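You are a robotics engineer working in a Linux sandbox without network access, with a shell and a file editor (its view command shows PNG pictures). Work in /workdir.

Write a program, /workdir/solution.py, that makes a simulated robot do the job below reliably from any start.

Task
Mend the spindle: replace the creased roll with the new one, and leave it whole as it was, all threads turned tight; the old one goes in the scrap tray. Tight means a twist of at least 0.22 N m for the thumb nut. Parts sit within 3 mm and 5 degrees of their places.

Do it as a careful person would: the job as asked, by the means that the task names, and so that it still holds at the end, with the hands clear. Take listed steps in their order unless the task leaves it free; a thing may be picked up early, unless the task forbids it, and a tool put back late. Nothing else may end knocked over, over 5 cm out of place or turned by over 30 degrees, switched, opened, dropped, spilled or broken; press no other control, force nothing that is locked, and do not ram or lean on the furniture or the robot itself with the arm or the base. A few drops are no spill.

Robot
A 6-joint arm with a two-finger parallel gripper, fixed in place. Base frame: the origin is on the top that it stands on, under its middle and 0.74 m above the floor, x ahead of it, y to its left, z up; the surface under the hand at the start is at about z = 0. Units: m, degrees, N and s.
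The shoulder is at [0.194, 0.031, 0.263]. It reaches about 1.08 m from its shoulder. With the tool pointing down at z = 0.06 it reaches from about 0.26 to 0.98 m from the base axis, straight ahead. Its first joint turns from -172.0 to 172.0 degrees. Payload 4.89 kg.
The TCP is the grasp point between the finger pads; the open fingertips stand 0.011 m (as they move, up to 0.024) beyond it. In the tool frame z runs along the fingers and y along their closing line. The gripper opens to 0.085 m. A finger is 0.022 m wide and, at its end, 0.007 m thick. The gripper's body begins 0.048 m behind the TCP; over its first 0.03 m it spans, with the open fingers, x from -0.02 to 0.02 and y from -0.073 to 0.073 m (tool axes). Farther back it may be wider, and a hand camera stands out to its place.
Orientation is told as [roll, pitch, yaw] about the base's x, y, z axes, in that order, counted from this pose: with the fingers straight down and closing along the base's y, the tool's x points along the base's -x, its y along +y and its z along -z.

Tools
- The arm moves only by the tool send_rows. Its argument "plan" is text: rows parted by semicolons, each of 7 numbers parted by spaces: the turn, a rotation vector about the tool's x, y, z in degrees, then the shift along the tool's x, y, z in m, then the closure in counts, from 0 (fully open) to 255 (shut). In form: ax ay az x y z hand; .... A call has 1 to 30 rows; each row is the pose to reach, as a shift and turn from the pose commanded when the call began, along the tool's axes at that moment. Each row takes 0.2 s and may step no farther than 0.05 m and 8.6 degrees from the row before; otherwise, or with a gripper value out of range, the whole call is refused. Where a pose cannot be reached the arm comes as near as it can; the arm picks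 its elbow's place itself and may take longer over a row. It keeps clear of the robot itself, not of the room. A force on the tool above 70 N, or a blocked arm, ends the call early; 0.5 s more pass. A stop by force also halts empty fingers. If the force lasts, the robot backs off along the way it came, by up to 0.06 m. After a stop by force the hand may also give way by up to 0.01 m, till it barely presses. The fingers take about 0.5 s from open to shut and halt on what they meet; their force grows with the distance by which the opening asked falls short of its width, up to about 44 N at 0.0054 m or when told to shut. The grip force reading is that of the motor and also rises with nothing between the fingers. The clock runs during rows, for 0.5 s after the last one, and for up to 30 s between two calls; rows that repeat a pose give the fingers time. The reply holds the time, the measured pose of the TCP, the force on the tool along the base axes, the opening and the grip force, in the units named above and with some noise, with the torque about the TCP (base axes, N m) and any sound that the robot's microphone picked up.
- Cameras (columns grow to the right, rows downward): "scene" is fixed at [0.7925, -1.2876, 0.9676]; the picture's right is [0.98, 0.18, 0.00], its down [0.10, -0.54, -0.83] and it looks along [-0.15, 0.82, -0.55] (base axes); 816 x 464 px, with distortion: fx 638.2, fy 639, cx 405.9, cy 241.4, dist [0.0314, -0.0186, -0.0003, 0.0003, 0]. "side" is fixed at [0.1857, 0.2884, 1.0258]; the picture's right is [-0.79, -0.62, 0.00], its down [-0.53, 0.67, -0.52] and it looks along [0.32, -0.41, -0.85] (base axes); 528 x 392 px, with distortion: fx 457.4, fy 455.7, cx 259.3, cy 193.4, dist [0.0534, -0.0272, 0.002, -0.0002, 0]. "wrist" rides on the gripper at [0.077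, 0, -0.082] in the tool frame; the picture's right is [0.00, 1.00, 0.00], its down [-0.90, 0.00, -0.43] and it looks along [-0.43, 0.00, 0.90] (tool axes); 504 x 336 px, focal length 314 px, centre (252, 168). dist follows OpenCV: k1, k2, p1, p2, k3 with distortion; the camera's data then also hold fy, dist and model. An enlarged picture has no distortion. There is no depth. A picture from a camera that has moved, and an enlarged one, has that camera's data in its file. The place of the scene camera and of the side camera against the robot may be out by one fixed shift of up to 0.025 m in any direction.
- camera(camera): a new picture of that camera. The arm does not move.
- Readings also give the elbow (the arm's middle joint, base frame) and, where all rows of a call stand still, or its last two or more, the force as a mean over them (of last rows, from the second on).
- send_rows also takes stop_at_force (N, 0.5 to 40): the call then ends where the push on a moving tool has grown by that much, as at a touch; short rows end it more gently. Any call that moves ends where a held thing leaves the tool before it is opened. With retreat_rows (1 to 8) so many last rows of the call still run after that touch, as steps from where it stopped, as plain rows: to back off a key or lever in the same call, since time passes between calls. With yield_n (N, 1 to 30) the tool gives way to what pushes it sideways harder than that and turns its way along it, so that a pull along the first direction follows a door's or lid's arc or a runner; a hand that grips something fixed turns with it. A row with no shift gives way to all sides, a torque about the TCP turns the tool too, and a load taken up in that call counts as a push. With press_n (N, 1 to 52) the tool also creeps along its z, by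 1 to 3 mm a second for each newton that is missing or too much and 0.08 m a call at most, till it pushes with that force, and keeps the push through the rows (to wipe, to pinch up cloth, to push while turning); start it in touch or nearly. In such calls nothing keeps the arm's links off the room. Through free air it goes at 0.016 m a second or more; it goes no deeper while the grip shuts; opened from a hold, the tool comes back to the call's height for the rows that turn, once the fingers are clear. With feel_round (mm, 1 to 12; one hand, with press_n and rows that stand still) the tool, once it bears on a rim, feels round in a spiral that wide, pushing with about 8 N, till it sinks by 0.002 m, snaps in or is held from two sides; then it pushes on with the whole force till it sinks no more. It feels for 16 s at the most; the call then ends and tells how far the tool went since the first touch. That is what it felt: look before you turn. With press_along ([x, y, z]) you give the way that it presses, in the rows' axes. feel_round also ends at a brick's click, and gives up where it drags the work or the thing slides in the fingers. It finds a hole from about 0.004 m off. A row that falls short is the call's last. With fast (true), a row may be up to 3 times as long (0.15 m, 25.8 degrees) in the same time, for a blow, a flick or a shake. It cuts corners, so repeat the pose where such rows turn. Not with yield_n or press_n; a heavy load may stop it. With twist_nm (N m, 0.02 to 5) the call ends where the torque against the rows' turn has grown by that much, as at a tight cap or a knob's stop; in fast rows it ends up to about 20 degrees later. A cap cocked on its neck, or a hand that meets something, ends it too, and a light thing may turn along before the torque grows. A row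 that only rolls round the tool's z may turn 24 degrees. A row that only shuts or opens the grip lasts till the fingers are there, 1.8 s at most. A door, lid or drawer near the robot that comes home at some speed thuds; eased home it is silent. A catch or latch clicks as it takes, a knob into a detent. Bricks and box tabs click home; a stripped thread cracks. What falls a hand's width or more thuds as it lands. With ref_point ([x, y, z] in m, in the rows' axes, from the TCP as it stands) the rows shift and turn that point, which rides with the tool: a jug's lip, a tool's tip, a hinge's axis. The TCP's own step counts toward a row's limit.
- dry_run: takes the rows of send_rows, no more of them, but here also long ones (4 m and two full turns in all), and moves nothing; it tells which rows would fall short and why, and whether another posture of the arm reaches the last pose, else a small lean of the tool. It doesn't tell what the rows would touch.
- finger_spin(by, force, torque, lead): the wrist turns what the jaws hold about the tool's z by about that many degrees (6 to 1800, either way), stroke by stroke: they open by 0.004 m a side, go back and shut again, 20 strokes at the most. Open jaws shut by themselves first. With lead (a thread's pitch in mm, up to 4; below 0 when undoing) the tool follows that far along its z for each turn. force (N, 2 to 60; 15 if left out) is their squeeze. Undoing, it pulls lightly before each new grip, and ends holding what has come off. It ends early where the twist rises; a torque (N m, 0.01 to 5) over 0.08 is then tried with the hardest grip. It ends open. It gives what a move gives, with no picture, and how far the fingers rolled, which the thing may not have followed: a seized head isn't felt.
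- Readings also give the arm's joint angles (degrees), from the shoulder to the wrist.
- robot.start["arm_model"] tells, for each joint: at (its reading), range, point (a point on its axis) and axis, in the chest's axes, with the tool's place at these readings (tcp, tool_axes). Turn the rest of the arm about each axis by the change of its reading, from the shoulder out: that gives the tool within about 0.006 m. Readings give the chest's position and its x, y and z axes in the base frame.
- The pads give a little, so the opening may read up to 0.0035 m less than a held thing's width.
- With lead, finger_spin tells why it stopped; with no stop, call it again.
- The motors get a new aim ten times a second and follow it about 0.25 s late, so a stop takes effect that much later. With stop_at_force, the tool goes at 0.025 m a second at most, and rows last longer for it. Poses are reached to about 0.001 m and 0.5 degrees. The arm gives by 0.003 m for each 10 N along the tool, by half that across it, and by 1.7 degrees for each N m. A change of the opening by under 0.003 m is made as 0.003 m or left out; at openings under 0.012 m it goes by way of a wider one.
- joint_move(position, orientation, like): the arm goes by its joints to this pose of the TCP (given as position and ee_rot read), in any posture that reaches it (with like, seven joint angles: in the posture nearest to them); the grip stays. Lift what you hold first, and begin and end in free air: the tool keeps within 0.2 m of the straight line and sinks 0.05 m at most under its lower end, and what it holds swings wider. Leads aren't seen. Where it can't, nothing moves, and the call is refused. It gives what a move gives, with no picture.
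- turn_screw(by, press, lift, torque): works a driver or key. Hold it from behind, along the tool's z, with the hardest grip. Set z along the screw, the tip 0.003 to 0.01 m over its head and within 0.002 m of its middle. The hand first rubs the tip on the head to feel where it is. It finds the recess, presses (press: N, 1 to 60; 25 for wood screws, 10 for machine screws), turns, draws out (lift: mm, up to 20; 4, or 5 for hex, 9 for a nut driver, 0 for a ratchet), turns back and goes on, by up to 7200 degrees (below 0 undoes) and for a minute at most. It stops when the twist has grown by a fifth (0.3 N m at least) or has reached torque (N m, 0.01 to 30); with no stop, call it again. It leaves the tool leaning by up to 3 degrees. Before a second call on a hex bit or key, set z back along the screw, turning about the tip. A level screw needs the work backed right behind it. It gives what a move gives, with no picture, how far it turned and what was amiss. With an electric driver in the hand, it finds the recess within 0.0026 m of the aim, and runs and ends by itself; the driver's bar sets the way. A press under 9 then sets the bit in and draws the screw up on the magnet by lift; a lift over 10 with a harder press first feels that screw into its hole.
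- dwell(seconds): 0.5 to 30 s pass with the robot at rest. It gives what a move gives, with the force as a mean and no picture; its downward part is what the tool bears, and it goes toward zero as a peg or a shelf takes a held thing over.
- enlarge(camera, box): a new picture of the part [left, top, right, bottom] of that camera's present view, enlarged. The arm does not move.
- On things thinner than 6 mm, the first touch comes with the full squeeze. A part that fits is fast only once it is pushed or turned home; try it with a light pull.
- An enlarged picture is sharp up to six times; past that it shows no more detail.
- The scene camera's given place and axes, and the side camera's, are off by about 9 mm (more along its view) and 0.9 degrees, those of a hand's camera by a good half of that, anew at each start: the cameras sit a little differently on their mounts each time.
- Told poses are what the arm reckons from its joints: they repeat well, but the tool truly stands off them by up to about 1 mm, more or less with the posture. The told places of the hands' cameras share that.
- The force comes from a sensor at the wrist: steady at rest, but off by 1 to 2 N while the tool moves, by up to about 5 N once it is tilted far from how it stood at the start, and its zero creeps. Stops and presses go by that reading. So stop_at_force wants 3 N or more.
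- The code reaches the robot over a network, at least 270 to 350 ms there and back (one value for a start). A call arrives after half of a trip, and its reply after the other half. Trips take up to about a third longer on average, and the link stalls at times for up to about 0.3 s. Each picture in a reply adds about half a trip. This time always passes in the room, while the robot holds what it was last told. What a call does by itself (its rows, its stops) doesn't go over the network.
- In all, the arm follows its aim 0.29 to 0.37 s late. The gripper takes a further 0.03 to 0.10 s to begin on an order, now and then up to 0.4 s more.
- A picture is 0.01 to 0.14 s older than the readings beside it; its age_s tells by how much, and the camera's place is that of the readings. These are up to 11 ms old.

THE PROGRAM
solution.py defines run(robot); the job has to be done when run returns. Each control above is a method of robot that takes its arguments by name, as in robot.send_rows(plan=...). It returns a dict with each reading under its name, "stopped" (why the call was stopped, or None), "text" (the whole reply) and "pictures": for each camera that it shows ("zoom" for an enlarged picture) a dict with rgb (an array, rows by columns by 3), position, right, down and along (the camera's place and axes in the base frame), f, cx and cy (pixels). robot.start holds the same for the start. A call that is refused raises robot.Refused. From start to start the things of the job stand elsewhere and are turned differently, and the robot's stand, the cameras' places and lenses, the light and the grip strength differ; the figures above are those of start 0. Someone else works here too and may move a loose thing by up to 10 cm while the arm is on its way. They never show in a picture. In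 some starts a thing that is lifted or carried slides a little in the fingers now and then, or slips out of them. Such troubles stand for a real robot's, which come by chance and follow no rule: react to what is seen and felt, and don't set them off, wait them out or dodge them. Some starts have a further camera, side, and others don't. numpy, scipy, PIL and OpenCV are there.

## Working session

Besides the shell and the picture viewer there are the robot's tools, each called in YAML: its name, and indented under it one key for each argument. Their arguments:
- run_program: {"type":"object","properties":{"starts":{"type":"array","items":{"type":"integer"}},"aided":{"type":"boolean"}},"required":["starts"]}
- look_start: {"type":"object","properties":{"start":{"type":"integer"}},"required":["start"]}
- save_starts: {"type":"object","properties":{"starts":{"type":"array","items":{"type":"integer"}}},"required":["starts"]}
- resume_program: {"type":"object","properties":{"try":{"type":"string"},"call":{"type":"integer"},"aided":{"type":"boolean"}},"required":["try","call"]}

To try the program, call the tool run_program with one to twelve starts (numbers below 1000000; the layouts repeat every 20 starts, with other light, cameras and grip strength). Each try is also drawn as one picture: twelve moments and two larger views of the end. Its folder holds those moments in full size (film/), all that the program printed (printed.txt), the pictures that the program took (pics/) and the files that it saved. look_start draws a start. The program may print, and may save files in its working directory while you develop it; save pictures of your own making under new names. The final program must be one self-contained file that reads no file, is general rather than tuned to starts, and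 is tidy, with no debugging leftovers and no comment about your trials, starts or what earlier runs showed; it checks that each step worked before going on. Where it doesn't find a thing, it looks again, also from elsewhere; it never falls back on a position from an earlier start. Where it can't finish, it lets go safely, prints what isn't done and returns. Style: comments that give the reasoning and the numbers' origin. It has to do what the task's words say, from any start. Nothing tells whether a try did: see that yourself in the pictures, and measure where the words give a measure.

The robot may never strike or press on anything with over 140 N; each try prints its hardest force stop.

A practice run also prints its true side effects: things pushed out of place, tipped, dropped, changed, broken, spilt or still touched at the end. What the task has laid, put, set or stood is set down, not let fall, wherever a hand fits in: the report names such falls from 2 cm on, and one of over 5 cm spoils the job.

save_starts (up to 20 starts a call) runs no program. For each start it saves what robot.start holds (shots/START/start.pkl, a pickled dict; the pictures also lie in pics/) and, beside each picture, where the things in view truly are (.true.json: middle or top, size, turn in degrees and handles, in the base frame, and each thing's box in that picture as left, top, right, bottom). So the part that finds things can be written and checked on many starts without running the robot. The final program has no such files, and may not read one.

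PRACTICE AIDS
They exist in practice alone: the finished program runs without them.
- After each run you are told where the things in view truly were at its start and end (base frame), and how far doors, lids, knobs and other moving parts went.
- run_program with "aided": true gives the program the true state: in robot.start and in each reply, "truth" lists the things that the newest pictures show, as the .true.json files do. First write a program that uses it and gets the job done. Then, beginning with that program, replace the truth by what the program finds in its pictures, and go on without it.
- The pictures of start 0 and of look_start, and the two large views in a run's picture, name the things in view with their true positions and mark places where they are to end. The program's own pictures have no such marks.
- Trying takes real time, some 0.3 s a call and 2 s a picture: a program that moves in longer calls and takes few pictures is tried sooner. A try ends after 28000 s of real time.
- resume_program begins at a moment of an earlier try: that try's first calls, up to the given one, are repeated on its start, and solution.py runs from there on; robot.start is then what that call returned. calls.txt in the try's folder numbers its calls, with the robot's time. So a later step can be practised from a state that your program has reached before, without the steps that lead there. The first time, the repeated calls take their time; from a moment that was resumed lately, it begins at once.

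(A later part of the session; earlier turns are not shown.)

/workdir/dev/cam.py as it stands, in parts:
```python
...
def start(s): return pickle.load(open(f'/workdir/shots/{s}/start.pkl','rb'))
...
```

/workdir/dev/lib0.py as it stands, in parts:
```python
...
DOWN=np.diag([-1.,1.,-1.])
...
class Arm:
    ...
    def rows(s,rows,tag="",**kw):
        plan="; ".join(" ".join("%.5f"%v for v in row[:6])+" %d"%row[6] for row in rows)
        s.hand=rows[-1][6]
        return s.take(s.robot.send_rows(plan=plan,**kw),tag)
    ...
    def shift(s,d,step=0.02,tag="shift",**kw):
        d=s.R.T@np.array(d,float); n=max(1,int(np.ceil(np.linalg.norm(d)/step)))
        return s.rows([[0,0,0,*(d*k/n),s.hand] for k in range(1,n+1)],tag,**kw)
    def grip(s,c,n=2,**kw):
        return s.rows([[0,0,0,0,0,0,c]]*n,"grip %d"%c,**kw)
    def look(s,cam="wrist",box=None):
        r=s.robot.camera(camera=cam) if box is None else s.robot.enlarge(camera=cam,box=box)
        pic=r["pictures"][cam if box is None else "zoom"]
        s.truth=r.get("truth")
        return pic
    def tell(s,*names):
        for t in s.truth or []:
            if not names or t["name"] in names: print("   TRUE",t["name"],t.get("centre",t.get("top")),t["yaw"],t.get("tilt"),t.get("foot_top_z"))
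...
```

```bash
cd /workdir; dev/L 012_start2; echo ------; dev/L 012_start5 | tail -30
```

```text
[15] calibrate [-3.8 -1.8  7.5  4.5  8.4  9.3] [ 0.45225687 -0.25439528  0.        ] err [-0.7  0.6  0. ] tilt 0 yaw -45.0
[22] survey tray [ 0.744 -0.426  0.004] 66.0 true [ 0.747 -0.431  0.004] roll err [-0.9  0.6  0. ] tilt 0 yaw -22.0
[22] unscrew thumb nut
[22] pick thumb nut
[24] best_yaw thumb nut [ 0.452 -0.254  0.2  ] wanted -29 -> -29
[30] sight thumb nut err [-1.   0.5  0. ] tilt 0 yaw -45.0
[39] MOVED thumb nut [ 0.453 -0.255  0.212] -> [ 0.453 -0.255  0.218] tilt 0 hand [0.4517, -0.254, 0.2369]
[41] STOP it has come off its thread and is still held
[41] MOVED thumb nut [ 0.453 -0.255  0.218] -> [ 0.452 -0.254  0.226] tilt 1 hand [0.4521, -0.2546, 0.2458]
[41] park thumb nut
[43] best_yaw thumb nut [ 0.252 -0.364  0.   ] wanted -29 -> -29
[49] check_hold hold [ 0.2 -0.4 31.6] lean -0.8 sup 0.9491525423728814 err [-1.2  0.5  0.4] tilt 1 yaw -45.0
[53] lower (0.0, 4) -> 0.0004 hold [ 0.2 -0.4 31.6] lean -0.8 sup None err [-0.8  0.4  0.4] tilt 0 yaw -45.0
[55] pick brake sleeve
[57] best_yaw brake sleeve [ 0.452 -0.254  0.176] wanted -29 -> -29
[64] sight brake sleeve err [-1.   0.5  0. ] tilt 0 yaw -45.0
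[74] park brake sleeve
[76] best_yaw brake sleeve [ 0.342 -0.464  0.   ] wanted -29 -> -29
[81] check_hold hold [-0.4  0.3 30.4] lean 0.3 sup 0.9 err [-0.4  0.4  0.1] tilt 0 yaw -44.0
[88] lower (0.0, 4) -> 0.0001 hold [-0.4  0.3 30.4] lean 0.3 sup None err [-0.7  0.1  0.1] tilt 0 yaw -45.0
[90] pick upper flange
[92] best_yaw upper flange [ 0.452 -0.254  0.129] wanted -29 -> -29
[98] sight upper flange err [ 0.1  0.5 -0.5] tilt 0 yaw -45.0
[105] park upper flange
[107] best_yaw upper flange [ 0.752 -0.184  0.   ] wanted -29 -> 11
[111] check_hold hold [-0.  -0.2 50.9] lean -0.1 sup 0.9747474747474747 err [-0.1  0.   0.1] tilt 0 yaw -5.0
[118] lower (0.0, 4) -> -0.0005 hold [-0.  -0.2 50.9] lean -0.1 sup None err [-0.5 -0.5 -1. ] tilt 0 yaw -5.0
[120] find_tray
[123] pick creased roll
[125] best_yaw creased roll [ 0.452 -0.254  0.025] wanted -29 -> -29
[130] sight creased roll err [-0.7  0.6 -0. ] tilt 0 yaw -45.0
[140] scrap creased roll
[142] best_yaw creased roll [ 0.752 -0.434  0.004] wanted -30 -> -30
[147] check_hold hold [ 64.8 -43.5 105.4] lean 34.6 sup 0.6483516483516484 err [ 0.  -0.6  0.4] tilt 1 yaw -46.0
[151] lower (0.004, 5) -> 0.0044 hold [ 64.8 -43.5 105.4] lean 34.6 sup None err [-0.7 -0.1  0.4] tilt 1 yaw -46.0
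[153] pick new roll
[153] find new roll
[158] best_yaw new roll [ 0.507 -0.472  0.   ] wanted -29 -> -29
[163] sight new roll err [ 0.4 -0.4  0. ] tilt 0 yaw -22.0
[167] stack new roll
[169] best_yaw new roll [ 0.452 -0.254  0.025] wanted -29 -> -29
[172] check_hold hold [ 65.9 -43.5 104.3] lean 35.1 sup 0.8837209302325582 err [-0.4  0.1 -0.8] tilt 0 yaw -21.0
[176] lower (0.025, 8) -> 0.0247 hold [ 65.9 -43.5 104.3] lean 35.1 sup None err [-0.9 -0.2 -0.3] tilt 0 yaw -21.0
[178] pick upper flange
[178] find upper flange
[183] best_yaw upper flange [ 0.751 -0.185  0.   ] wanted 11 -> 11
[188] sight upper flange err [ 0.5 -0.1 -0.5] tilt 0 yaw -5.0
[198] stack upper flange
[200] best_yaw upper flange [ 0.452 -0.254  0.129] wanted -29 -> -29
[203] check_hold hold [ 1.   0.4 50.3] lean 0.5 sup 0.9898477157360406 err [-0.2 -0.2 -0.7] tilt 0 yaw -45.0
[209] lower (0.192, 5) -> 0.1854 hold [ 1.   0.4 50.3] lean 0.5 sup None err [ 0.2 -0.1 -0.1] tilt 0 yaw -45.0
[211] lower (0.129, 8) -> 0.1285 hold [ 1.   0.4 50.3] lean 0.5 sup None err [ 0.3 -0.2 -1. ] tilt 0 yaw -45.0
[213] pick brake sleeve
[213] find brake sleeve
[218] best_yaw brake sleeve [ 0.341 -0.464  0.   ] wanted -29 -> -29
[224] sight brake sleeve err [-0.7 -0.1  0. ] tilt 0 yaw -45.0
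[233] stack brake sleeve
[235] best_yaw brake sleeve [ 0.452 -0.254  0.176] wanted -30 -> -30
[239] check_hold hold [-0.4 -0.2 30.3] lean 0.2 sup 0.8695652173913043 err [-0.3  0.3 -0.9] tilt 0 yaw -45.0
[245] lower (0.192, 5) -> 0.1862 hold [-0.4 -0.2 30.3] lean 0.2 sup None err [-0.5 -0.3 -0.8] tilt 0 yaw -45.0
[246] lower (0.176, 8) -> 0.1756 hold [-0.4 -0.2 30.3] lean 0.2 sup None err [-0.3 -0.6 -0.4] tilt 0 yaw -45.0
[248] pick thumb nut
[248] find thumb nut
[253] best_yaw thumb nut [ 0.253 -0.364  0.   ] wanted -131 -> -131
[259] sight thumb nut err [-0.2  0.4 -0. ] tilt 0 yaw -45.0
[269] screw_on thumb nut
[271] best_yaw thumb nut [ 0.452 -0.254  0.209] wanted -30 -> -30
[275] check_hold hold [ 0.6 -0.3 29.9] lean -0.2 sup 0.864406779661017 err [-0.9 -0.3 -0.3] tilt 0 yaw 57.0
[281] lower (0.209, 5) -> 0.2090 hold [ 0.6 -0.3 29.9] lean -0.2 sup None err [-1.4  0.4 -0. ] tilt 0 yaw 57.0
[284] STOP the twist at the wrist rose to the torque asked for
[284] MOVED thumb nut [ 0.453 -0.255  0.217] -> [ 0.453 -0.255  0.212] tilt 0 hand [0.4521, -0.2548, 0.2318]
------
[121] find_tray
[124] pick creased roll
[132] best_yaw creased roll [0.219 0.417 0.025] wanted 62 -> 42
[138] sight creased roll err [ 0.7  0.4 -0. ] tilt 0 yaw 45.0
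[145] scrap creased roll
[147] best_yaw creased roll [0.391 0.753 0.004] wanted 63 -> 33
[152] check_hold hold [ 65.8 -43.5 103.8] lean 35.4 sup 0.6986301369863014 err [-0.6  0.6  0.2] tilt 1 yaw 35.0
[156] lower (0.004, 5) -> 0.0047 hold [ 65.8 -43.5 103.8] lean 35.4 sup None err [-0.5  0.7 -0.3] tilt 1 yaw 35.0
[158] pick new roll
[158] find new roll
[163] best_yaw new roll [0.275 0.575 0.   ] wanted 62 -> 52
[168] sight new roll err [0.7 0.2 0. ] tilt 0 yaw 156.0
[170] MOVED new roll [0.275 0.575 0.06 ] -> [0.32  0.533 0.06 ] tilt 0 hand [0.2373, 0.5971, 0.1228]
[175] find new roll
[179] best_yaw new roll [0.32  0.534 0.   ] wanted 62 -> 22
[184] sight new roll err [0.5 0.3 0. ] tilt 0 yaw 156.0
[194] stack new roll
[196] best_yaw new roll [0.219 0.417 0.025] wanted 22 -> 22
[199] check_hold hold [ 65.3 -43.5 104.4] lean 35.0 sup 0.7763157894736842 err [ 0.9  0.8 -0.5] tilt 1 yaw 156.0
[203] lower (0.025, 8) -> 0.0250 hold [ 65.3 -43.5 104.4] lean 35.0 sup None err [ 0.2  0.9 -0. ] tilt 1 yaw 155.0
[205] pick upper flange
[205] find upper flange
[210] best_yaw upper flange [0.54  0.517 0.   ] wanted 62 -> 62
[215] sight upper flange err [ 0.2  0.2 -0.5] tilt 0 yaw 45.0
[219] stack upper flange
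[221] best_yaw upper flange [0.219 0.417 0.129] wanted 62 -> 62
[224] check_hold hold [-0.4 -0.2 50.5] lean 0.3 sup 0.9543147208121827 err [ 0.2 -0.  -0.4] tilt 0 yaw 45.0
[230] lower (0.192, 5) -> 0.1959 hold [-0.4 -0.2 50.5] lean 0.3 sup None err [ 0.2  0.1 -0.6] tilt 0 yaw 46.0
[230] EXC in stack Unfinished('the upper flange stopped at 0.1959')
[230] Traceback (most recent call last):
```

```bash
cd /workdir; dev/L 012_start9 | tail -22;  echo ------; dev/L 012_start1 | tail -40
```

```text
[137] scrap creased roll
[139] best_yaw creased roll [ 0.883 -0.439  0.004] wanted -26 -> -26
[144] check_hold hold [ 65.1 -43.5 104.2] lean 35.0 sup 0.7162162162162162 err [0.1 0.5 0.8] tilt 1 yaw -46.0
[149] lower (0.004, 5) -> 0.0041 hold [ 65.1 -43.5 104.2] lean 35.0 sup None err [0.2 0.5 0.1] tilt 0 yaw -46.0
[151] pick new roll
[151] find new roll
[156] best_yaw new roll [ 0.64  -0.366  0.   ] wanted -26 -> -66
[161] sight new roll err [ 0.2 -0.2  0. ] tilt 0 yaw -55.0
[171] stack new roll
[173] best_yaw new roll [ 0.523 -0.255  0.025] wanted -66 -> -66
[176] check_hold hold [ 65.4 -43.5 105.2] lean 34.9 sup 0.7972972972972973 err [-0.2  0.1 -0.3] tilt 1 yaw -56.0
[183] lower (0.025, 8) -> 0.0248 hold [ 65.4 -43.5 105.2] lean 34.9 sup None err [ 0.6 -0.9 -0.2] tilt 0 yaw -56.0
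[185] pick upper flange
[185] find upper flange
[190] best_yaw upper flange [ 0.763 -0.144  0.   ] wanted -26 -> -26
[195] sight upper flange err [ 0.1 -0.4 -0.5] tilt 0 yaw -45.0
[205] stack upper flange
[207] best_yaw upper flange [ 0.523 -0.255  0.129] wanted -26 -> -26
[210] check_hold hold [ 0.9  0.3 49.3] lean 0.7 sup 0.9238578680203046 err [-0.   0.4  0.4] tilt 0 yaw -44.0
[216] lower (0.192, 5) -> 0.1967 hold [ 0.9  0.3 49.3] lean 0.7 sup None err [0.2 0.1 0.2] tilt 1 yaw -44.0
[216] EXC in stack Unfinished('the upper flange stopped at 0.1967')
[216] Traceback (most recent call last):
------
[153] lower (0.004, 5) -> 0.0043 hold [ 65.1 -43.5 104.7] lean 34.8 sup None err [ 1.  -1.   0.3] tilt 0 yaw -43.0
[155] pick new roll
[155] find new roll
[160] best_yaw new roll [ 0.592 -0.314  0.   ] wanted -12 -> -12
[165] sight new roll err [0.1 0.3 0. ] tilt 0 yaw -142.0
[175] stack new roll
[177] best_yaw new roll [ 0.523 -0.113  0.025] wanted -13 -> -13
[180] check_hold hold [ 64.4 -43.5 104. ] lean 34.9 sup 0.8738738738738738 err [-0.1  0.3 -0.1] tilt 1 yaw -142.0
[187] lower (0.025, 8) -> 0.0252 hold [ 64.4 -43.5 104. ] lean 34.9 sup None err [0.2 0.2 0.2] tilt 1 yaw -142.0
[189] pick upper flange
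[189] find upper flange
[194] best_yaw upper flange [ 0.578 -0.522  0.   ] wanted -12 -> -12
[199] sight upper flange err [-0.5 -0.7 -0.5] tilt 0 yaw -55.0
[206] stack upper flange
[208] best_yaw upper flange [ 0.523 -0.113  0.129] wanted -12 -> -12
[210] HEARD ['heard: thud']
[210] STOP stopped in row 11: the held thing left the tool; the commanded pose is now the measured one
[210] SLID upper flange [-0.1  0.3 26.7  0. ] -> [ -5.2 -62.1 253.5   0. ] z 0.024
[210] EXC in stack Lost()
[210] recover upper flange
[212] find upper flange
[214] pick upper flange
[214] find upper flange
[218] best_yaw upper flange [ 0.538 -0.349  0.   ] wanted -12 -> -12
[223] sight upper flange err [ 0.1 -0.1 -0.5] tilt 0 yaw -63.0
[229] stack upper flange
[231] best_yaw upper flange [ 0.523 -0.113  0.129] wanted -12 -> -12
[234] check_hold hold [ 0.2 -0.2 50.5] lean 0.3 sup 0.9795918367346939 err [ 0.6  0.3 -1. ] tilt 0 yaw -63.0
[240] lower (0.192, 5) -> 0.1856 hold [ 0.2 -0.2 50.5] lean 0.3 sup None err [ 0.7 -0.2 -0.9] tilt 0 yaw -62.0
[242] lower (0.129, 8) -> 0.1286 hold [ 0.2 -0.2 50.5] lean 0.3 sup None err [ 0.2 -0.1 -0.9] tilt 0 yaw -62.0
[244] pick brake sleeve
[244] find brake sleeve
[249] best_yaw brake sleeve [ 0.324 -0.204  0.   ] wanted -12 -> -12
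[255] sight brake sleeve err [ 0.3 -0.1  0. ] tilt 0 yaw -45.0
[260] stack brake sleeve
[262] best_yaw brake sleeve [ 0.523 -0.113  0.176] wanted -12 -> -12
[266] check_hold hold [-0.3 -0.4 30.4] lean 0.1 sup 0.9290780141843972 err [ 0.8  0.1 -0.9] tilt 0 yaw -45.0
[272] lower (0.192, 5) -> 0.1960 hold [-0.3 -0.4 30.4] lean 0.1 sup None err [ 0.9 -0.8 -1. ] tilt 1 yaw -46.0
[272] EXC in stack Unfinished('the brake sleeve stopped at 0.1960')
[272] Traceback (most recent call last):
```

```bash
cd /workdir; grep -E '^\[(22[4-9]|230)\]' runs/012_start5/log.txt | cut -c1-260; echo; grep -E '^\[(21[0-6])\]' runs/012_start9/log.txt | cut -c1-260;  echo; grep -E '^\[(26[7-9]|27[0-2])\]' runs/012_start1/log.txt | cut -c1-260; echo;  grep -E '^\[(20[4-9]|21[01])\]' runs/012_start2/log.txt | cut -c1-260; cat dev/lib0.py; cat runs/012_start5/calls.txt | tail -4 | cut -c1-200
```

```text
[224] check_hold hold [-0.4 -0.2 50.5] lean 0.3 sup 0.9543147208121827 err [ 0.2 -0.  -0.4] tilt 0 yaw 45.0
[225]   . send_rows  t 637.5 [0.2196, 0.4163, 0.2784] [-0.2, -0.3, 62.2] F [0.3, -1.3, -0.4] T [0.22, 0.02, 0.0] op 0.0312  
[226]   . send_rows  t 638.9 [0.2191, 0.4173, 0.2788] [-0.2, -0.3, 62.3] F [0.1, -1.0, -0.7] T [0.18, 0.0, -0.01] op 0.0312  
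[227]   . send_rows  t 640.4 [0.2184, 0.4167, 0.2787] [0.5, -0.2, 62.2] F [0.6, -0.5, -0.7] T [0.09, 0.07, -0.01] op 0.0312  
[228]   . send_rows  t 641.7 [0.2197, 0.4162, 0.2784] [-0.2, -0.3, 62.8] F [-0.1, -0.4, -0.3] T [0.06, -0.02, -0.02] op 0.0312  
[229]   . send_rows {'stop_at_force': 5} t 643.8 [0.2196, 0.4166, 0.2544] [-0.2, -0.3, 62.7] F [-0.2, 0.3, -0.7] T [-0.03, -0.06, -0.01] op 0.0312  
[230]   . send_rows {'stop_at_force': 5} t 646.0 [0.2197, 0.4166, 0.2464] [-0.2, -0.3, 62.7] F [-0.1, -0.6, 0.7] T [0.09, -0.05, 0.01] op 0.0312 STOP stopped in row 7: the force on the tool changed by as much as was asked; the commanded pos 
[230] lower (0.192, 5) -> 0.1959 hold [-0.4 -0.2 50.5] lean 0.3 sup None err [ 0.2  0.1 -0.6] tilt 0 yaw 46.0
[230] EXC in stack Unfinished('the upper flange stopped at 0.1959')
[230] Traceback (most recent call last):

[210] check_hold hold [ 0.9  0.3 49.3] lean 0.7 sup 0.9238578680203046 err [-0.   0.4  0.4] tilt 0 yaw -44.0
[211]   . send_rows  t 605.5 [0.5234, -0.2551, 0.2781] [0.0, -0.3, -25.8] F [0.1, -0.8, 0.5] T [0.09, 0.01, -0.01] op 0.0312  
[212]   . send_rows  t 606.8 [0.5237, -0.255, 0.2774] [0.1, -0.8, -25.9] F [0.2, -0.7, 0.1] T [0.08, 0.05, -0.01] op 0.0312  
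[213]   . send_rows  t 608.2 [0.5237, -0.2549, 0.2771] [-0.3, -0.9, -25.3] F [0.1, -0.9, 0.2] T [0.12, 0.03, 0.0] op 0.0312  
[214]   . send_rows  t 609.5 [0.523, -0.2547, 0.2766] [0.3, -0.7, -25.9] F [0.2, -0.6, 0.5] T [0.08, 0.04, 0.0] op 0.0312  
[215]   . send_rows {'stop_at_force': 5} t 611.5 [0.5226, -0.2547, 0.2539] [0.3, -0.7, -25.8] F [0.3, -0.6, 0.7] T [0.08, 0.05, 0.0] op 0.0312  
[216]   . send_rows {'stop_at_force': 5} t 613.7 [0.5223, -0.2544, 0.246] [0.3, -0.7, -25.8] F [-0.4, -0.8, 2.2] T [0.13, -0.03, 0.0] op 0.0312 STOP stopped in row 7: the force on the tool changed by as much as was asked; the commanded pos 
[216] lower (0.192, 5) -> 0.1967 hold [ 0.9  0.3 49.3] lean 0.7 sup None err [0.2 0.1 0.2] tilt 1 yaw -44.0
[216] EXC in stack Unfinished('the upper flange stopped at 0.1967')
[216] Traceback (most recent call last):

[267]   . send_rows  t 741.9 [0.5226, -0.1132, 0.2587] [-0.3, -0.1, -12.1] F [-0.2, -0.8, -1.1] T [0.1, -0.03, -0.01] op 0.026  
[268]   . send_rows  t 743.3 [0.5235, -0.1134, 0.2584] [-0.3, -0.1, -12.1] F [-0.6, -0.5, -1.6] T [0.06, -0.09, 0.0] op 0.026  
[269]   . send_rows  t 744.8 [0.5235, -0.1135, 0.2582] [0.2, 0.1, -12.1] F [-0.5, -0.8, -1.6] T [0.11, -0.07, -0.01] op 0.026  
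[270]   . send_rows  t 746.2 [0.5223, -0.1125, 0.2589] [0.3, -0.4, -12.6] F [-0.5, -0.4, -1.4] T [0.05, -0.07, 0.0] op 0.026  
[271]   . send_rows {'stop_at_force': 5} t 748.3 [0.5225, -0.1125, 0.2345] [0.3, -0.4, -12.6] F [-0.7, -0.4, -1.3] T [0.04, -0.1, 0.01] op 0.026  
[272]   . send_rows {'stop_at_force': 5} t 750.5 [0.5225, -0.1124, 0.2264] [0.3, -0.4, -12.6] F [-0.1, -0.5, 0.2] T [0.02, -0.06, 0.02] op 0.026 STOP stopped in row 7: the force on the tool changed by as much as was asked; the commanded pos 
[272] lower (0.192, 5) -> 0.1960 hold [-0.3 -0.4 30.4] lean 0.1 sup None err [ 0.9 -0.8 -1. ] tilt 1 yaw -46.0
[272] EXC in stack Unfinished('the brake sleeve stopped at 0.1960')
[272] Traceback (most recent call last):

[204]   . send_rows  t 627.4 [0.4522, -0.2547, 0.2786] [-0.1, -0.4, -29.2] F [0.9, 0.0, -2.2] T [0.02, 0.12, -0.01] op 0.0309  
[205]   . send_rows  t 628.9 [0.4523, -0.2547, 0.2781] [-0.1, -0.4, -29.8] F [0.4, 0.4, -1.8] T [-0.05, 0.04, -0.02] op 0.0309  
[206]   . send_rows  t 630.3 [0.4534, -0.2558, 0.2778] [0.2, -0.8, -29.2] F [0.0, -0.2, -1.6] T [0.03, -0.01, -0.01] op 0.0309  
[207]   . send_rows  t 631.7 [0.4525, -0.2546, 0.2785] [-0.1, -0.4, -29.2] F [-0.1, 0.0, -1.8] T [0.0, -0.02, -0.03] op 0.0309  
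[208]   . send_rows {'stop_at_force': 5} t 633.7 [0.4525, -0.2549, 0.2548] [-0.1, -0.4, -29.2] F [-0.2, -0.1, -1.3] T [0.0, -0.05, -0.02] op 0.0309  
[209]   . send_rows {'stop_at_force': 5} t 636.7 [0.4526, -0.2547, 0.2357] [-0.1, -0.4, -29.2] F [-0.3, -0.3, -1.0] T [0.05, -0.06, -0.01] op 0.0309  
[209] lower (0.192, 5) -> 0.1854 hold [ 1.   0.4 50.3] lean 0.5 sup None err [ 0.2 -0.1 -0.1] tilt 0 yaw -45.0
[210]   . send_rows {'stop_at_force': 8} t 639.5 [0.4525, -0.2544, 0.1916] [-0.1, -0.4, -29.2] F [-0.4, 0.4, -1.2] T [-0.05, -0.07, 0.0] op 0.0309  
[211]   . send_rows {'stop_at_force': 8} t 642.2 [0.4527, -0.2548, 0.1788] [0.0, -0.4, -29.2] F [-0.1, -0.2, -0.2] T [0.03, -0.03, 0.0] op 0.0309 STOP stopped in row 9: the force on the tool changed by as much as was asked; the commanded pos 
[211] lower (0.129, 8) -> 0.1285 hold [ 1.   0.4 50.3] lean 0.5 sup None err [ 0.3 -0.2 -1. ] tilt 0 yaw -45.0
import numpy as np, cv2, pickle
from scipy.spatial.transform import Rotation as Rot
DOWN=np.diag([-1.,1.,-1.])
def facing(yaw,lean=0): return Rot.from_euler("xyz",[0,-lean,yaw],degrees=True).as_matrix()@DOWN
def counts(w): return int(round(np.clip(255*(1-w/0.085),0,255)))
class Arm:
    def __init__(s,robot,hand=0):
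        s.robot=robot; s.r=robot.start; s.hand=hand; s.log=[]
    @property
    def p(s): return np.array(s.r["position"],float)
    @property
    def R(s): return Rot.from_euler("xyz",s.r["ee_rot"],degrees=True).as_matrix()@DOWN
    def take(s,r,tag=""):
        if "position" in r: s.r=r
        known=("clock","position","ee_rot","ft_","opening","gripper_force","joint","elbow","chest")
        extra=[l for l in r["text"].split("\n") if not l.startswith(known)]
        extra=[l for l in extra if not l.startswith(("stopped","mean force"))]
        if tag!="goto" or r["stopped"]: print(tag,"t",r.get("clock"),"p",r.get("position"),"rot",r.get("ee_rot"),"F",r.get("ft_force"),"T",r.get("ft_torque"),"op",r.get("opening"),"g",r.get("gripper_force"),"STOP" if r["stopped"] else "",(r["stopped"] or "")[:60],extra or "")
        return r
    def rows(s,rows,tag="",**kw):
        plan="; ".join(" ".join("%.5f"%v for v in row[:6])+" %d"%row[6] for row in rows)
        s.hand=rows[-1][6]
        return s.take(s.robot.send_rows(plan=plan,**kw),tag)
    def goto(s,p,R,step=0.04,tag="goto",**kw):
        if np.isscalar(R): R=facing(R)
        for _ in range(5):
            d=s.R.T@(np.array(p)-s.p); a=Rot.from_matrix(s.R.T@R).as_rotvec(degrees=True)
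            n=max(1,int(np.ceil(max(np.linalg.norm(d)/step,np.linalg.norm(a)/8))))
            m=min(n,30)
            r=s.rows([[*(a*k/n),*(d*k/n),s.hand] for k in range(1,m+1)],tag,**kw)
            if m==n or r["stopped"]: return r
    def shift(s,d,step=0.02,tag="shift",**kw):
        d=s.R.T@np.array(d,float); n=max(1,int(np.ceil(np.linalg.norm(d)/step)))
        return s.rows([[0,0,0,*(d*k/n),s.hand] for k in range(1,n+1)],tag,**kw)
    def grip(s,c,n=2,**kw):
        return s.rows([[0,0,0,0,0,0,c]]*n,"grip %d"%c,**kw)
    def look(s,cam="wrist",box=None):
        r=s.robot.camera(camera=cam) if box is None else s.robot.enlarge(camera=cam,box=box)
        pic=r["pictures"][cam if box is None else "zoom"]
        s.truth=r.get("truth")
        return pic
    def tell(s,*names):
        for t in s.truth or []:
            if not names or t["name"] in names: print("   TRUE",t["name"],t.get("centre",t.get("top")),t["yaw"],t.get("tilt"),t.get("foot_top_z"))
def true(robot,name,r=None):
    for t in (r or robot.start)["truth"]:
        if t["name"]==name: return np.array(t.get("centre",t.get("top")))
227 640.4 s send_rows
228 641.7 s send_rows
229 643.8 s send_rows
230 646.0 s send_rows
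```

```bash
cd /workdir; grep -E '^\[(27[5-9]|28[0-9])\]' runs/012_start2/log.txt | cut -c1-420; echo;  grep -E '^\[(3[7-9]|4[0-2])\]' runs/012_start2/log.txt | cut -c1-420; dev/L 012_start1 | head -48 | grep -E 'HEARD|STOP|SLID|MOVED|EXC|recover'; cat runs/012_start1/printed.txt | tail -5; ls runs/012_start1
```

```text
[275] check_hold hold [ 0.6 -0.3 29.9] lean -0.2 sup 0.864406779661017 err [-0.9 -0.3 -0.3] tilt 0 yaw 57.0
[276]   . send_rows  t 759.5 [0.4526, -0.2546, 0.2586] [-0.3, 0.3, -29.5] F [-0.3, -0.4, -0.7] T [0.05, -0.05, -0.02] op 0.0389  
[277]   . send_rows  t 760.9 [0.4538, -0.2548, 0.2576] [0.2, 0.5, -29.5] F [-0.3, 0.3, -0.8] T [-0.05, -0.06, -0.01] op 0.0389  
[278]   . send_rows  t 762.3 [0.4525, -0.2543, 0.2577] [0.0, -0.2, -30.1] F [0.2, 0.3, -0.9] T [-0.06, 0.01, -0.01] op 0.0389  
[279]   . send_rows  t 763.7 [0.4534, -0.2543, 0.2578] [-0.3, 0.2, -29.6] F [-0.1, 0.2, -1.0] T [-0.03, -0.03, -0.01] op 0.0389  
[280]   . send_rows {'stop_at_force': 5} t 765.1 [0.4534, -0.2546, 0.2509] [-0.3, 0.2, -29.6] F [0.4, 0.3, -0.9] T [-0.04, 0.04, -0.01] op 0.0389  
[281]   . send_rows {'stop_at_force': 5} t 767.5 [0.4524, -0.2547, 0.2389] [-0.2, 0.2, -29.6] F [-0.2, 0.0, -0.1] T [-0.01, -0.01, -0.01] op 0.0389 STOP stopped in row 8: the force on the tool changed by as much as was asked; the commanded pos 
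[281] lower (0.209, 5) -> 0.2090 hold [ 0.6 -0.3 29.9] lean -0.2 sup None err [-1.4  0.4 -0. ] tilt 0 yaw 57.0
[282]   . finger_spin {'by': 1080, 'force': 20, 'lead': 1.5, 'torque': 0.4} t 835.0 [0.4522, -0.2544, 0.2359] [0.1, 0.7, 160.8] F [-0.1, 0.5, -0.6] T [-0.07, -0.04, -0.02] op 0.0575  ['fingers rolled: 1070.0', 'strokes: 7']
[283]   . finger_spin {'by': 1080, 'force': 20, 'lead': 1.5, 'torque': 0.4} t 899.6 [0.4516, -0.2544, 0.2319] [0.4, 0.1, 160.6] F [-0.1, 0.3, -0.8] T [-0.05, -0.03, -0.02] op 0.0575  ['fingers rolled: 900.0', 'strokes: 6']
[284]   . finger_spin {'by': 1080, 'force': 20, 'lead': 1.5, 'torque': 0.4} t 934.8 [0.4521, -0.2548, 0.2318] [-0.3, -0.5, -67.0] F [-0.1, 1.0, -0.3] T [-0.14, -0.03, -0.01] op 0.058 STOP the twist at the wrist rose to the torque asked for ['fingers rolled: 199.0', 'strokes: 4']
[284] STOP the twist at the wrist rose to the torque asked for
[284] MOVED thumb nut [ 0.453 -0.255  0.217] -> [ 0.453 -0.255  0.212] tilt 0 hand [0.4521, -0.2548, 0.2318]
[285]   . send_rows  t 936.2 [0.4521, -0.2548, 0.2317] [-0.3, -0.5, -67.0] F [-0.2, 1.3, -0.2] T [-0.19, -0.05, 0.0] op 0.058  
[286]   . send_rows {'stop_at_force': 8} t 938.8 [0.4518, -0.2543, 0.2712] [-0.3, -0.5, -67.0] F [0.1, 1.1, -0.8] T [-0.15, 0.0, -0.03] op 0.058  
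[287]   . send_rows  t 940.5 [0.4522, -0.2547, 0.3095] [-0.3, -0.5, -67.0] F [0.4, 0.6, -0.8] T [-0.08, 0.05, -0.02] op 0.058  
[288]   . send_rows  t 943.3 [0.4521, -0.2542, 0.3803] [0.3, 0.0, -29.3] F [0.0, 1.3, -1.0] T [-0.18, -0.02, -0.02] op 0.058  

[37]   . send_rows  t 77.6 [0.4524, -0.2548, 0.2306] [0.2, -0.2, -29.3] F [-0.8, 0.3, 2.3] T [0.03, -0.06, -0.02] op 0.0376  
[38]   . finger_spin {'by': -1080, 'force': 40, 'lead': -1.5} t 143.1 [0.452, -0.2544, 0.2338] [0.4, -0.4, 101.2] F [0.0, -0.1, -0.9] T [0.02, -0.01, 0.0] op 0.0556  ['fingers rolled: -671.0', 'strokes: 6']
[39]   . finger_spin {'by': -1080, 'force': 40, 'lead': -1.5} t 211.1 [0.4517, -0.254, 0.2369] [-0.2, 0.5, 100.9] F [0.8, 0.3, -1.4] T [-0.04, 0.1, -0.01] op 0.0567  ['fingers rolled: -720.0', 'strokes: 5']
[39] MOVED thumb nut [ 0.453 -0.255  0.212] -> [ 0.453 -0.255  0.218] tilt 0 hand [0.4517, -0.254, 0.2369]
[40]   . finger_spin {'by': -1080, 'force': 40, 'lead': -1.5} t 279.1 [0.4522, -0.2547, 0.2402] [0.3, -0.5, 101.3] F [0.3, 0.3, -1.0] T [-0.05, 0.03, -0.02] op 0.0567  ['fingers rolled: -720.0', 'strokes: 5']
[41]   . finger_spin {'by': -1080, 'force': 40, 'lead': -1.5} t 298.3 [0.4521, -0.2546, 0.2458] [0.4, -0.5, 101.5] F [0.0, 0.3, -1.5] T [-0.05, -0.02, -0.03] op 0.0376 STOP it has come off its thread and is still held ['fingers rolled: -180.0', 'strokes: 2']
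[41] STOP it has come off its thread and is still held
[41] MOVED thumb nut [ 0.453 -0.255  0.218] -> [ 0.452 -0.254  0.226] tilt 1 hand [0.4521, -0.2546, 0.2458]
[41] park thumb nut
[40] MOVED thumb nut [ 0.523 -0.113  0.212] -> [ 0.523 -0.113  0.218] tilt 0 hand [0.5233, -0.1125, 0.2362]
[42] STOP it has come off its thread and is still held
[42] MOVED thumb nut [ 0.523 -0.113  0.218] -> [ 0.524 -0.113  0.226] tilt 1 hand [0.5232, -0.1125, 0.2442]
[118] STOP stopped in row 8: the held thing left the tool; the commanded pose is now the measured one
[118] SLID upper flange [-0.2 -0.6 26.9  1. ] -> [-4.7  3.3 73.1  0. ] z 0.024
[118] EXC in lower Lost()
[118] EXC in park Lost()
[118] recover upper flange
    ~~~~~~~~~~~^^^^^^^^^^^^^^^^^^^^^^^^^
  File "solution.py", line 927, in thread
    raise Unfinished(f"the {thing.name} stopped at {z:.4f}")
<run_path>.Unfinished: the brake sleeve stopped at 0.1960

calls.txt
film
film.png
log.txt
pics
printed.txt
solution.py
```

```bash
cd /workdir; cat > dev/e9.py <<'EOF'

def run(robot):
    a=Arm(robot,255)
    print(a.r["position"],a.r["ee_rot"])
    a.rows([[0,0,0,0,0,0,255]]*3,"feel",press_n=8,feel_round=3)
    print(a.r["text"])
    a.look(); a.tell("upper flange","brake sleeve")
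    a.shift([0,0,0.004],0.002,stop_at_force=10)
    for d in ([0.0003,0,0],[-0.0003,0,0],[0,0.0003,0],[0,-0.0003,0],[0,0,0],[0,0,0]):
        a.shift(d,tag="plain %s"%d)
    for d in ([0.0003,0,0],[-0.0003,0,0],[0,0.0003,0],[0,-0.0003,0],[0,0,0.0003],[0,0,-0.0003]):
        a.shift(d,tag="saf %s"%d,stop_at_force=10)
EOF
cat dev/lib0.py dev/e9.py > solution.py
```

```text
(no output)
```

resume_program:
  try: "012_start5"
  call: 230
  aided: true

```text
start 5: the program ran to its end; ended at 671 s after 15 calls; force stops 0; side effects: film flange top is still touched; picture: runs/013_start5/film.png
truly, at the start (base frame, m): lower flange middle [0.219, 0.417, 0.041], turned 45.0 degrees; new roll middle [0.275, 0.575, 0.06], turned 156.0 degrees; upper flange middle [0.219, 0.417, 0.153], turned 45.0 degrees; brake sleeve middle [0.219, 0.417, 0.188], turned 45.0 degrees; thumb nut middle [0.219, 0.417, 0.212], turned 45.0 degrees; creased roll middle [0.219, 0.417, 0.085], turned 45.0 degrees; film scrap top [0.388, 0.749, 0.004], turned 41.0 degrees
truly, at the end (base frame, m): lower flange middle [0.219, 0.417, 0.041], turned 45.0 degrees; new roll middle [0.219, 0.416, 0.085], turned 155.0 degrees; upper flange middle [0.22, 0.417, 0.156], turned 46.0 degrees; brake sleeve middle [0.11, 0.607, 0.012], turned 46.0 degrees; thumb nut middle [0.44, 0.369, 0.012], turned 46.0 degrees; creased roll middle [0.392, 0.753, 0.064], turned 35.0 degrees; film scrap top [0.388, 0.749, 0.004], turned 41.0 degrees; scrap tray middle [0.388, 0.749, 0.018], turned 41.0 degrees; film spindle leaflet middle [-0.217, 0.348, 0.133], turned 49.0 degrees
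2198, 0.417, 0.179]
ee_rot: [0.0, -0.1, 62.8]
ft_force: [0.2, -0.8, 1.2]
mean force: [0.06, -1.06, 2.24]
ft_torque: [0.14, 0.01, 0.0]
opening: 0.0312
gripper_force: 40.6
joint angles: [51.6, 5.0, 0.0, 127.6, 132.8, 90.0, -11.2]
elbow: [0.0779, 0.034, 0.6859]
joints allow a turn about the tool's z of: [180.0, -160.0]
the tool went since the first touch: [-0.0001, 0.0005, -0.0675]
chest position: [-0.0001, -0.0, 0.263]
chest axes: [[1.0, 0.0, 0.0], [0.0, 1.0, 0.0], [0.0, 0.0, 1.0]]
stopped in row 3: it sank and bears again, or is held from two sides; the commanded pose is now the measured one
   TRUE upper flange [0.22, 0.417, 0.153] 46.0 0 [0.129, 0.176]
   TRUE brake sleeve [0.11, 0.607, 0.012] 46.0 0 [0.0, 0.024]
shift t 656.8 p [0.2196, 0.4169, 0.1825] rot [0.0, -0.1, 62.8] F [0.2, -0.5, -1.0] T [0.1, 0.02, 0.0] op 0.0312 g 40.4   
plain [0.0003, 0, 0] t 658.0 p [0.2196, 0.4169, 0.1825] rot [0.0, -0.1, 62.8] F [0.6, -0.3, -0.7] T [0.06, 0.07, -0.01] op 0.0312 g 41.1   
plain [-0.0003, 0, 0] t 659.2 p [0.2196, 0.4169, 0.1825] rot [0.0, -0.1, 62.8] F [0.3, -0.7, -1.0] T [0.12, 0.04, -0.01] op 0.0312 g 40.2   
plain [0, 0.0003, 0] t 660.4 p [0.2196, 0.4169, 0.1825] rot [0.0, -0.1, 62.8] F [0.4, -0.4, -1.1] T [0.07, 0.05, -0.01] op 0.0312 g 40.5   
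plain [0, -0.0003, 0] t 661.6 p [0.2197, 0.4169, 0.1825] rot [0.0, -0.1, 62.8] F [0.6, -0.6, -1.0] T [0.09, 0.09, 0.0] op 0.0312 g 40.8   
plain [0, 0, 0] t 662.7 p [0.2197, 0.4169, 0.1825] rot [0.0, -0.1, 62.8] F [0.5, -0.7, -1.1] T [0.11, 0.06, 0.0] op 0.0312 g 40.3   
plain [0, 0, 0] t 664.0 p [0.2196, 0.4169, 0.1825] rot [0.0, -0.1, 62.8] F [0.4, -0.6, -1.0] T [0.1, 0.04, 0.0] op 0.0312 g 40.4   
saf [0.0003, 0, 0] t 665.1 p [0.2197, 0.4169, 0.1825] rot [0.0, -0.1, 62.8] F [0.5, -0.3, -1.0] T [0.05, 0.07, -0.01] op 0.0312 g 40.7   
saf [-0.0003, 0, 0] t 666.4 p [0.2196, 0.4169, 0.1825] rot [0.0, -0.1, 62.8] F [0.4, -0.3, -1.0] T [0.06, 0.04, -0.01] op 0.0312 g 40.0   
saf [0, 0.0003, 0] t 667.6 p [0.2197, 0.4169, 0.1825] rot [0.0, -0.1, 62.8] F [0.4, -0.4, -0.8] T [0.08, 0.04, -0.01] op 0.0312 g 40.2   
saf [0, -0.0003, 0] t 668.7 p [0.2197, 0.4169, 0.1825] rot [0.0, -0.1, 62.8] F [0.3, -0.4, -0.9] T [0.08, 0.04, 0.0] op 0.0312 g 40.9   
saf [0, 0, 0.0003] t 669.9 p [0.2196, 0.4169, 0.1825] rot [0.0, -0.1, 62.8] F [0.3, -0.5, -0.9] T [0.09, 0.02, -0.01] op 0.0312 g 40.8   
saf [0, 0, -0.0003] t 671.1 p [0.2196, 0.4169, 0.1825] rot [0.0, -0.1, 62.8] F [0.4, -0.5, -0.9] T [0.09, 0.05, -0.01] op 0.0312 g 40.9
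```

```bash
cd /workdir; cat > dev/e10.py <<'EOF'

def run(robot):
    P=np.array(robot.start["position"],float); R=Rot.from_euler("xyz",robot.start["ee_rot"],degrees=True).as_matrix()@DOWN
    st={"P":P,"R":R}
    def go(poses,tag,**kw):
        rows=[]
        for p,e in poses:
            G=Rot.from_euler("xyz",e,degrees=True).as_matrix()@DOWN
            rows.append(" ".join("%.5f"%v for v in (*Rot.from_matrix(st["R"].T@G).as_rotvec(degrees=True),*(st["R"].T@(p-st["P"]))))+" 0")
        r=robot.send_rows(plan="; ".join(rows),**kw); st["P"]=p; st["R"]=G
        print(tag,np.round((np.array(r["position"])-p)*1e3,1),np.round(np.array(r["ee_rot"])-e,1))
    def line(p0,e0,p1,e1,n,ease):
        s=np.arange(1,n+1)/n
        if ease: s=0.5-0.5*np.cos(np.pi*s)
        return [(p0+k*(p1-p0),e0+k*(e1-e0)) for k in s]
    rng=np.random.default_rng(0); e=np.zeros(3); P0=P.copy()
    for i in range(6):
        p1=P0+rng.uniform(-0.1,0.1,3)-[0,0,0.03]; e1=np.array([0,rng.uniform(-10,10),rng.uniform(-30,30)])
        go(line(st["P"],e,p1,e1,16,i%2),"ease%d"%(i%2)); e=e1
        go(line(p1,e,p1-[0,0,0.01],e,5,0),"  down",stop_at_force=5); p1=st["P"]
        go([(p1+[0,0,0.003],e+[0,0,1.5]),(p1,e)],"  hop")
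EOF
cat dev/lib0.py dev/e10.py > solution.py
```

```text
(no output)
```

run_program:
  starts: [5]
  aided: true

```text
start 5: the program ran to its end; ended at 46 s after 18 calls; force stops 0; side effects: none; picture: runs/014_start5/film.png
truly, at the start (base frame, m): lower flange middle [0.219, 0.417, 0.041], turned 45.0 degrees; new roll middle [0.275, 0.575, 0.06], turned 156.0 degrees; upper flange middle [0.219, 0.417, 0.153], turned 45.0 degrees; brake sleeve middle [0.219, 0.417, 0.188], turned 45.0 degrees; thumb nut middle [0.219, 0.417, 0.212], turned 45.0 degrees; creased roll middle [0.219, 0.417, 0.085], turned 45.0 degrees; film scrap top [0.388, 0.749, 0.004], turned 41.0 degrees
truly, at the end (base frame, m): lower flange middle [0.219, 0.417, 0.041], turned 45.0 degrees; new roll middle [0.275, 0.575, 0.06], turned 156.0 degrees; upper flange middle [0.219, 0.417, 0.153], turned 45.0 degrees; brake sleeve middle [0.219, 0.417, 0.188], turned 45.0 degrees; thumb nut middle [0.219, 0.417, 0.212], turned 45.0 degrees; creased roll middle [0.219, 0.417, 0.085], turned 45.0 degrees; film scrap top [0.388, 0.749, 0.004], turned 41.0 degrees
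ease0 [ 0.4 -0.8  0. ] [ 0.1 -0.  -0.2]
  down [ 0.3 -0.5  0. ] [ 0.1 -0.  -0.2]
  hop [ 0.3 -0.5  0.1] [ 0.1 -0.   0. ]
ease1 [ 0.2 -0.1 -0.2] [-0.2  0.  -0.1]
  down [ 0.5 -0.2  0. ] [-0.2  0.  -0.1]
  hop [ 0.5 -0.2 -0.1] [-0.2  0.   0.1]
ease0 [ 0.1 -0.  -0.8] [ 0.3 -0.1  0. ]
  down [0.  0.1 0.2] [ 0.2 -0.1  0. ]
  hop [ 0.   0.1 -0.1] [ 0.2 -0.1  0. ]
ease1 [ 0.1 -0.   0. ] [ 0.  -0.1  0.1]
  down [-0. -0.  0.] [ 0.  -0.1  0.1]
  hop [-0.1 -0.1 -0.2] [ 0.  -0.1 -0.1]
ease0 [ 0.1 -0.4 -0.4] [ 0.1 -0.2 -0.2]
  down [0.1 0.  0.1] [ 0.  -0.2 -0.2]
  hop [ 0.1 -0.1 -0. ] [ 0.1 -0.2  0.2]
ease1 [ 0.5 -0.5 -0.1] [ 0.   0.1 -0.1]
  down [ 0.4 -0.3 -0.1] [ 0.   0.1 -0.1]
  hop [-0.2 -0.8 -0.6] [ 0.  -0.   0.2]
```

```bash
cd /workdir; cat > dev/e11.py <<'EOF'

def run(robot):
    a=Arm(robot,100)
    a.look(); a.tell("thumb nut")
    a.grip(255,4); a.tell("thumb nut")
    for k in range(14):
        r=a.robot.send_rows(plan="0 0 -0.7 0 0 0 255; 0 0 -0.7 0 0 0 255")
        print(r["ee_rot"][2],r["ft_torque"][2],r["opening"],[t["yaw"] for t in r["truth"] if t["name"]=="thumb nut"],end=" | ")
    print()
    for k in range(18):
        r=a.robot.send_rows(plan="0 0 0.7 0 0 0 255; 0 0 0.7 0 0 0 255")
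        print(r["ee_rot"][2],r["ft_torque"][2],r["opening"],[t["yaw"] for t in r["truth"] if t["name"]=="thumb nut"],end=" | ")
EOF
cat dev/lib0.py dev/e11.py > solution.py
```

```text
(no output)
```

resume_program:
  try: "012_start2"
  call: 284
  aided: true

```text
start 2: the program ran to its end; ended at 983 s after 34 calls; force stops 0; side effects: film knob is still touched; picture: runs/015_start2/film.png
truly, at the start (base frame, m): lower flange middle [0.453, -0.255, 0.041], turned -45.0 degrees; new roll middle [0.508, -0.471, 0.06], turned -22.0 degrees; upper flange middle [0.453, -0.255, 0.153], turned -45.0 degrees; brake sleeve middle [0.453, -0.255, 0.188], turned -45.0 degrees; thumb nut middle [0.453, -0.255, 0.212], turned -45.0 degrees; creased roll middle [0.453, -0.255, 0.085], turned -45.0 degrees; film scrap top [0.747, -0.431, 0.004], turned -26.0 degrees; film spindle leaflet middle [0.516, 0.051, 0.133], turned -43.0 degrees
truly, at the end (base frame, m): lower flange middle [0.453, -0.255, 0.04], turned -45.0 degrees; new roll middle [0.453, -0.254, 0.085], turned -22.0 degrees; upper flange middle [0.452, -0.254, 0.152], turned -45.0 degrees; brake sleeve middle [0.453, -0.254, 0.188], turned -46.0 degrees; thumb nut middle [0.453, -0.255, 0.212], turned 7.0 degrees; creased roll middle [0.754, -0.434, 0.064], turned -46.0 degrees; film scrap top [0.747, -0.431, 0.004], turned -26.0 degrees; film spindle leaflet middle [0.516, 0.051, 0.133], turned -43.0 degrees; scrap tray middle [0.747, -0.431, 0.018], turned -26.0 degrees
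   TRUE thumb nut [0.453, -0.255, 0.212] 9.0 0 [0.2, 0.224]
grip 255 t 937.3 p [0.4523, -0.2548, 0.2318] rot [-0.3, -0.5, -67.0] F [-0.2, 1.2, 0.0] T [-0.14, -0.05, 0.0] op 0.0376 g 39.4   
   TRUE thumb nut [0.453, -0.255, 0.212] 9.0 0 [0.2, 0.224]
-66.8 -0.19 0.0376 [9.0] | -66.3 -0.31 0.0376 [9.0] | -65.7 -0.34 0.0376 [10.0] | -65.0 -0.3 0.0376 [11.0] | -64.3 -0.33 0.0376 [11.0] | -63.7 -0.31 0.0376 [12.0] | -63.0 -0.34 0.0376 [13.0] | -62.3 -0.32 0.0376 [13.0] | -61.6 -0.36 0.0376 [14.0] | -60.9 -0.37 0.0376 [14.0] | -60.2 -0.35 0.0376 [15.0] | -59.5 -0.34 0.0376 [16.0] | -58.9 -0.29 0.0376 [16.0] | -58.1 -0.4 0.0376 [17.0] | 
-57.9 0.01 0.0376 [17.0] | -58.2 0.39 0.0376 [17.0] | -58.7 0.35 0.0376 [17.0] | -59.3 0.36 0.0376 [16.0] | -60.1 0.44 0.0376 [15.0] | -60.8 0.36 0.0376 [15.0] | -61.3 0.4 0.0376 [14.0] | -62.2 0.43 0.0376 [13.0] | -62.9 0.33 0.0376 [13.0] | -63.4 0.44 0.0376 [12.0] | -64.3 0.44 0.0376 [11.0] | -65.0 0.35 0.0376 [10.0] | -65.5 0.39 0.0376 [10.0] | -66.4 0.45 0.0376 [9.0] | -67.0 0.39 0.0376 [9.0] | -67.8 0.46 0.0376 [8.0] | -68.4 0.38 0.0376 [7.0] | -69.0 0.4 0.0376 [7.0] |
```

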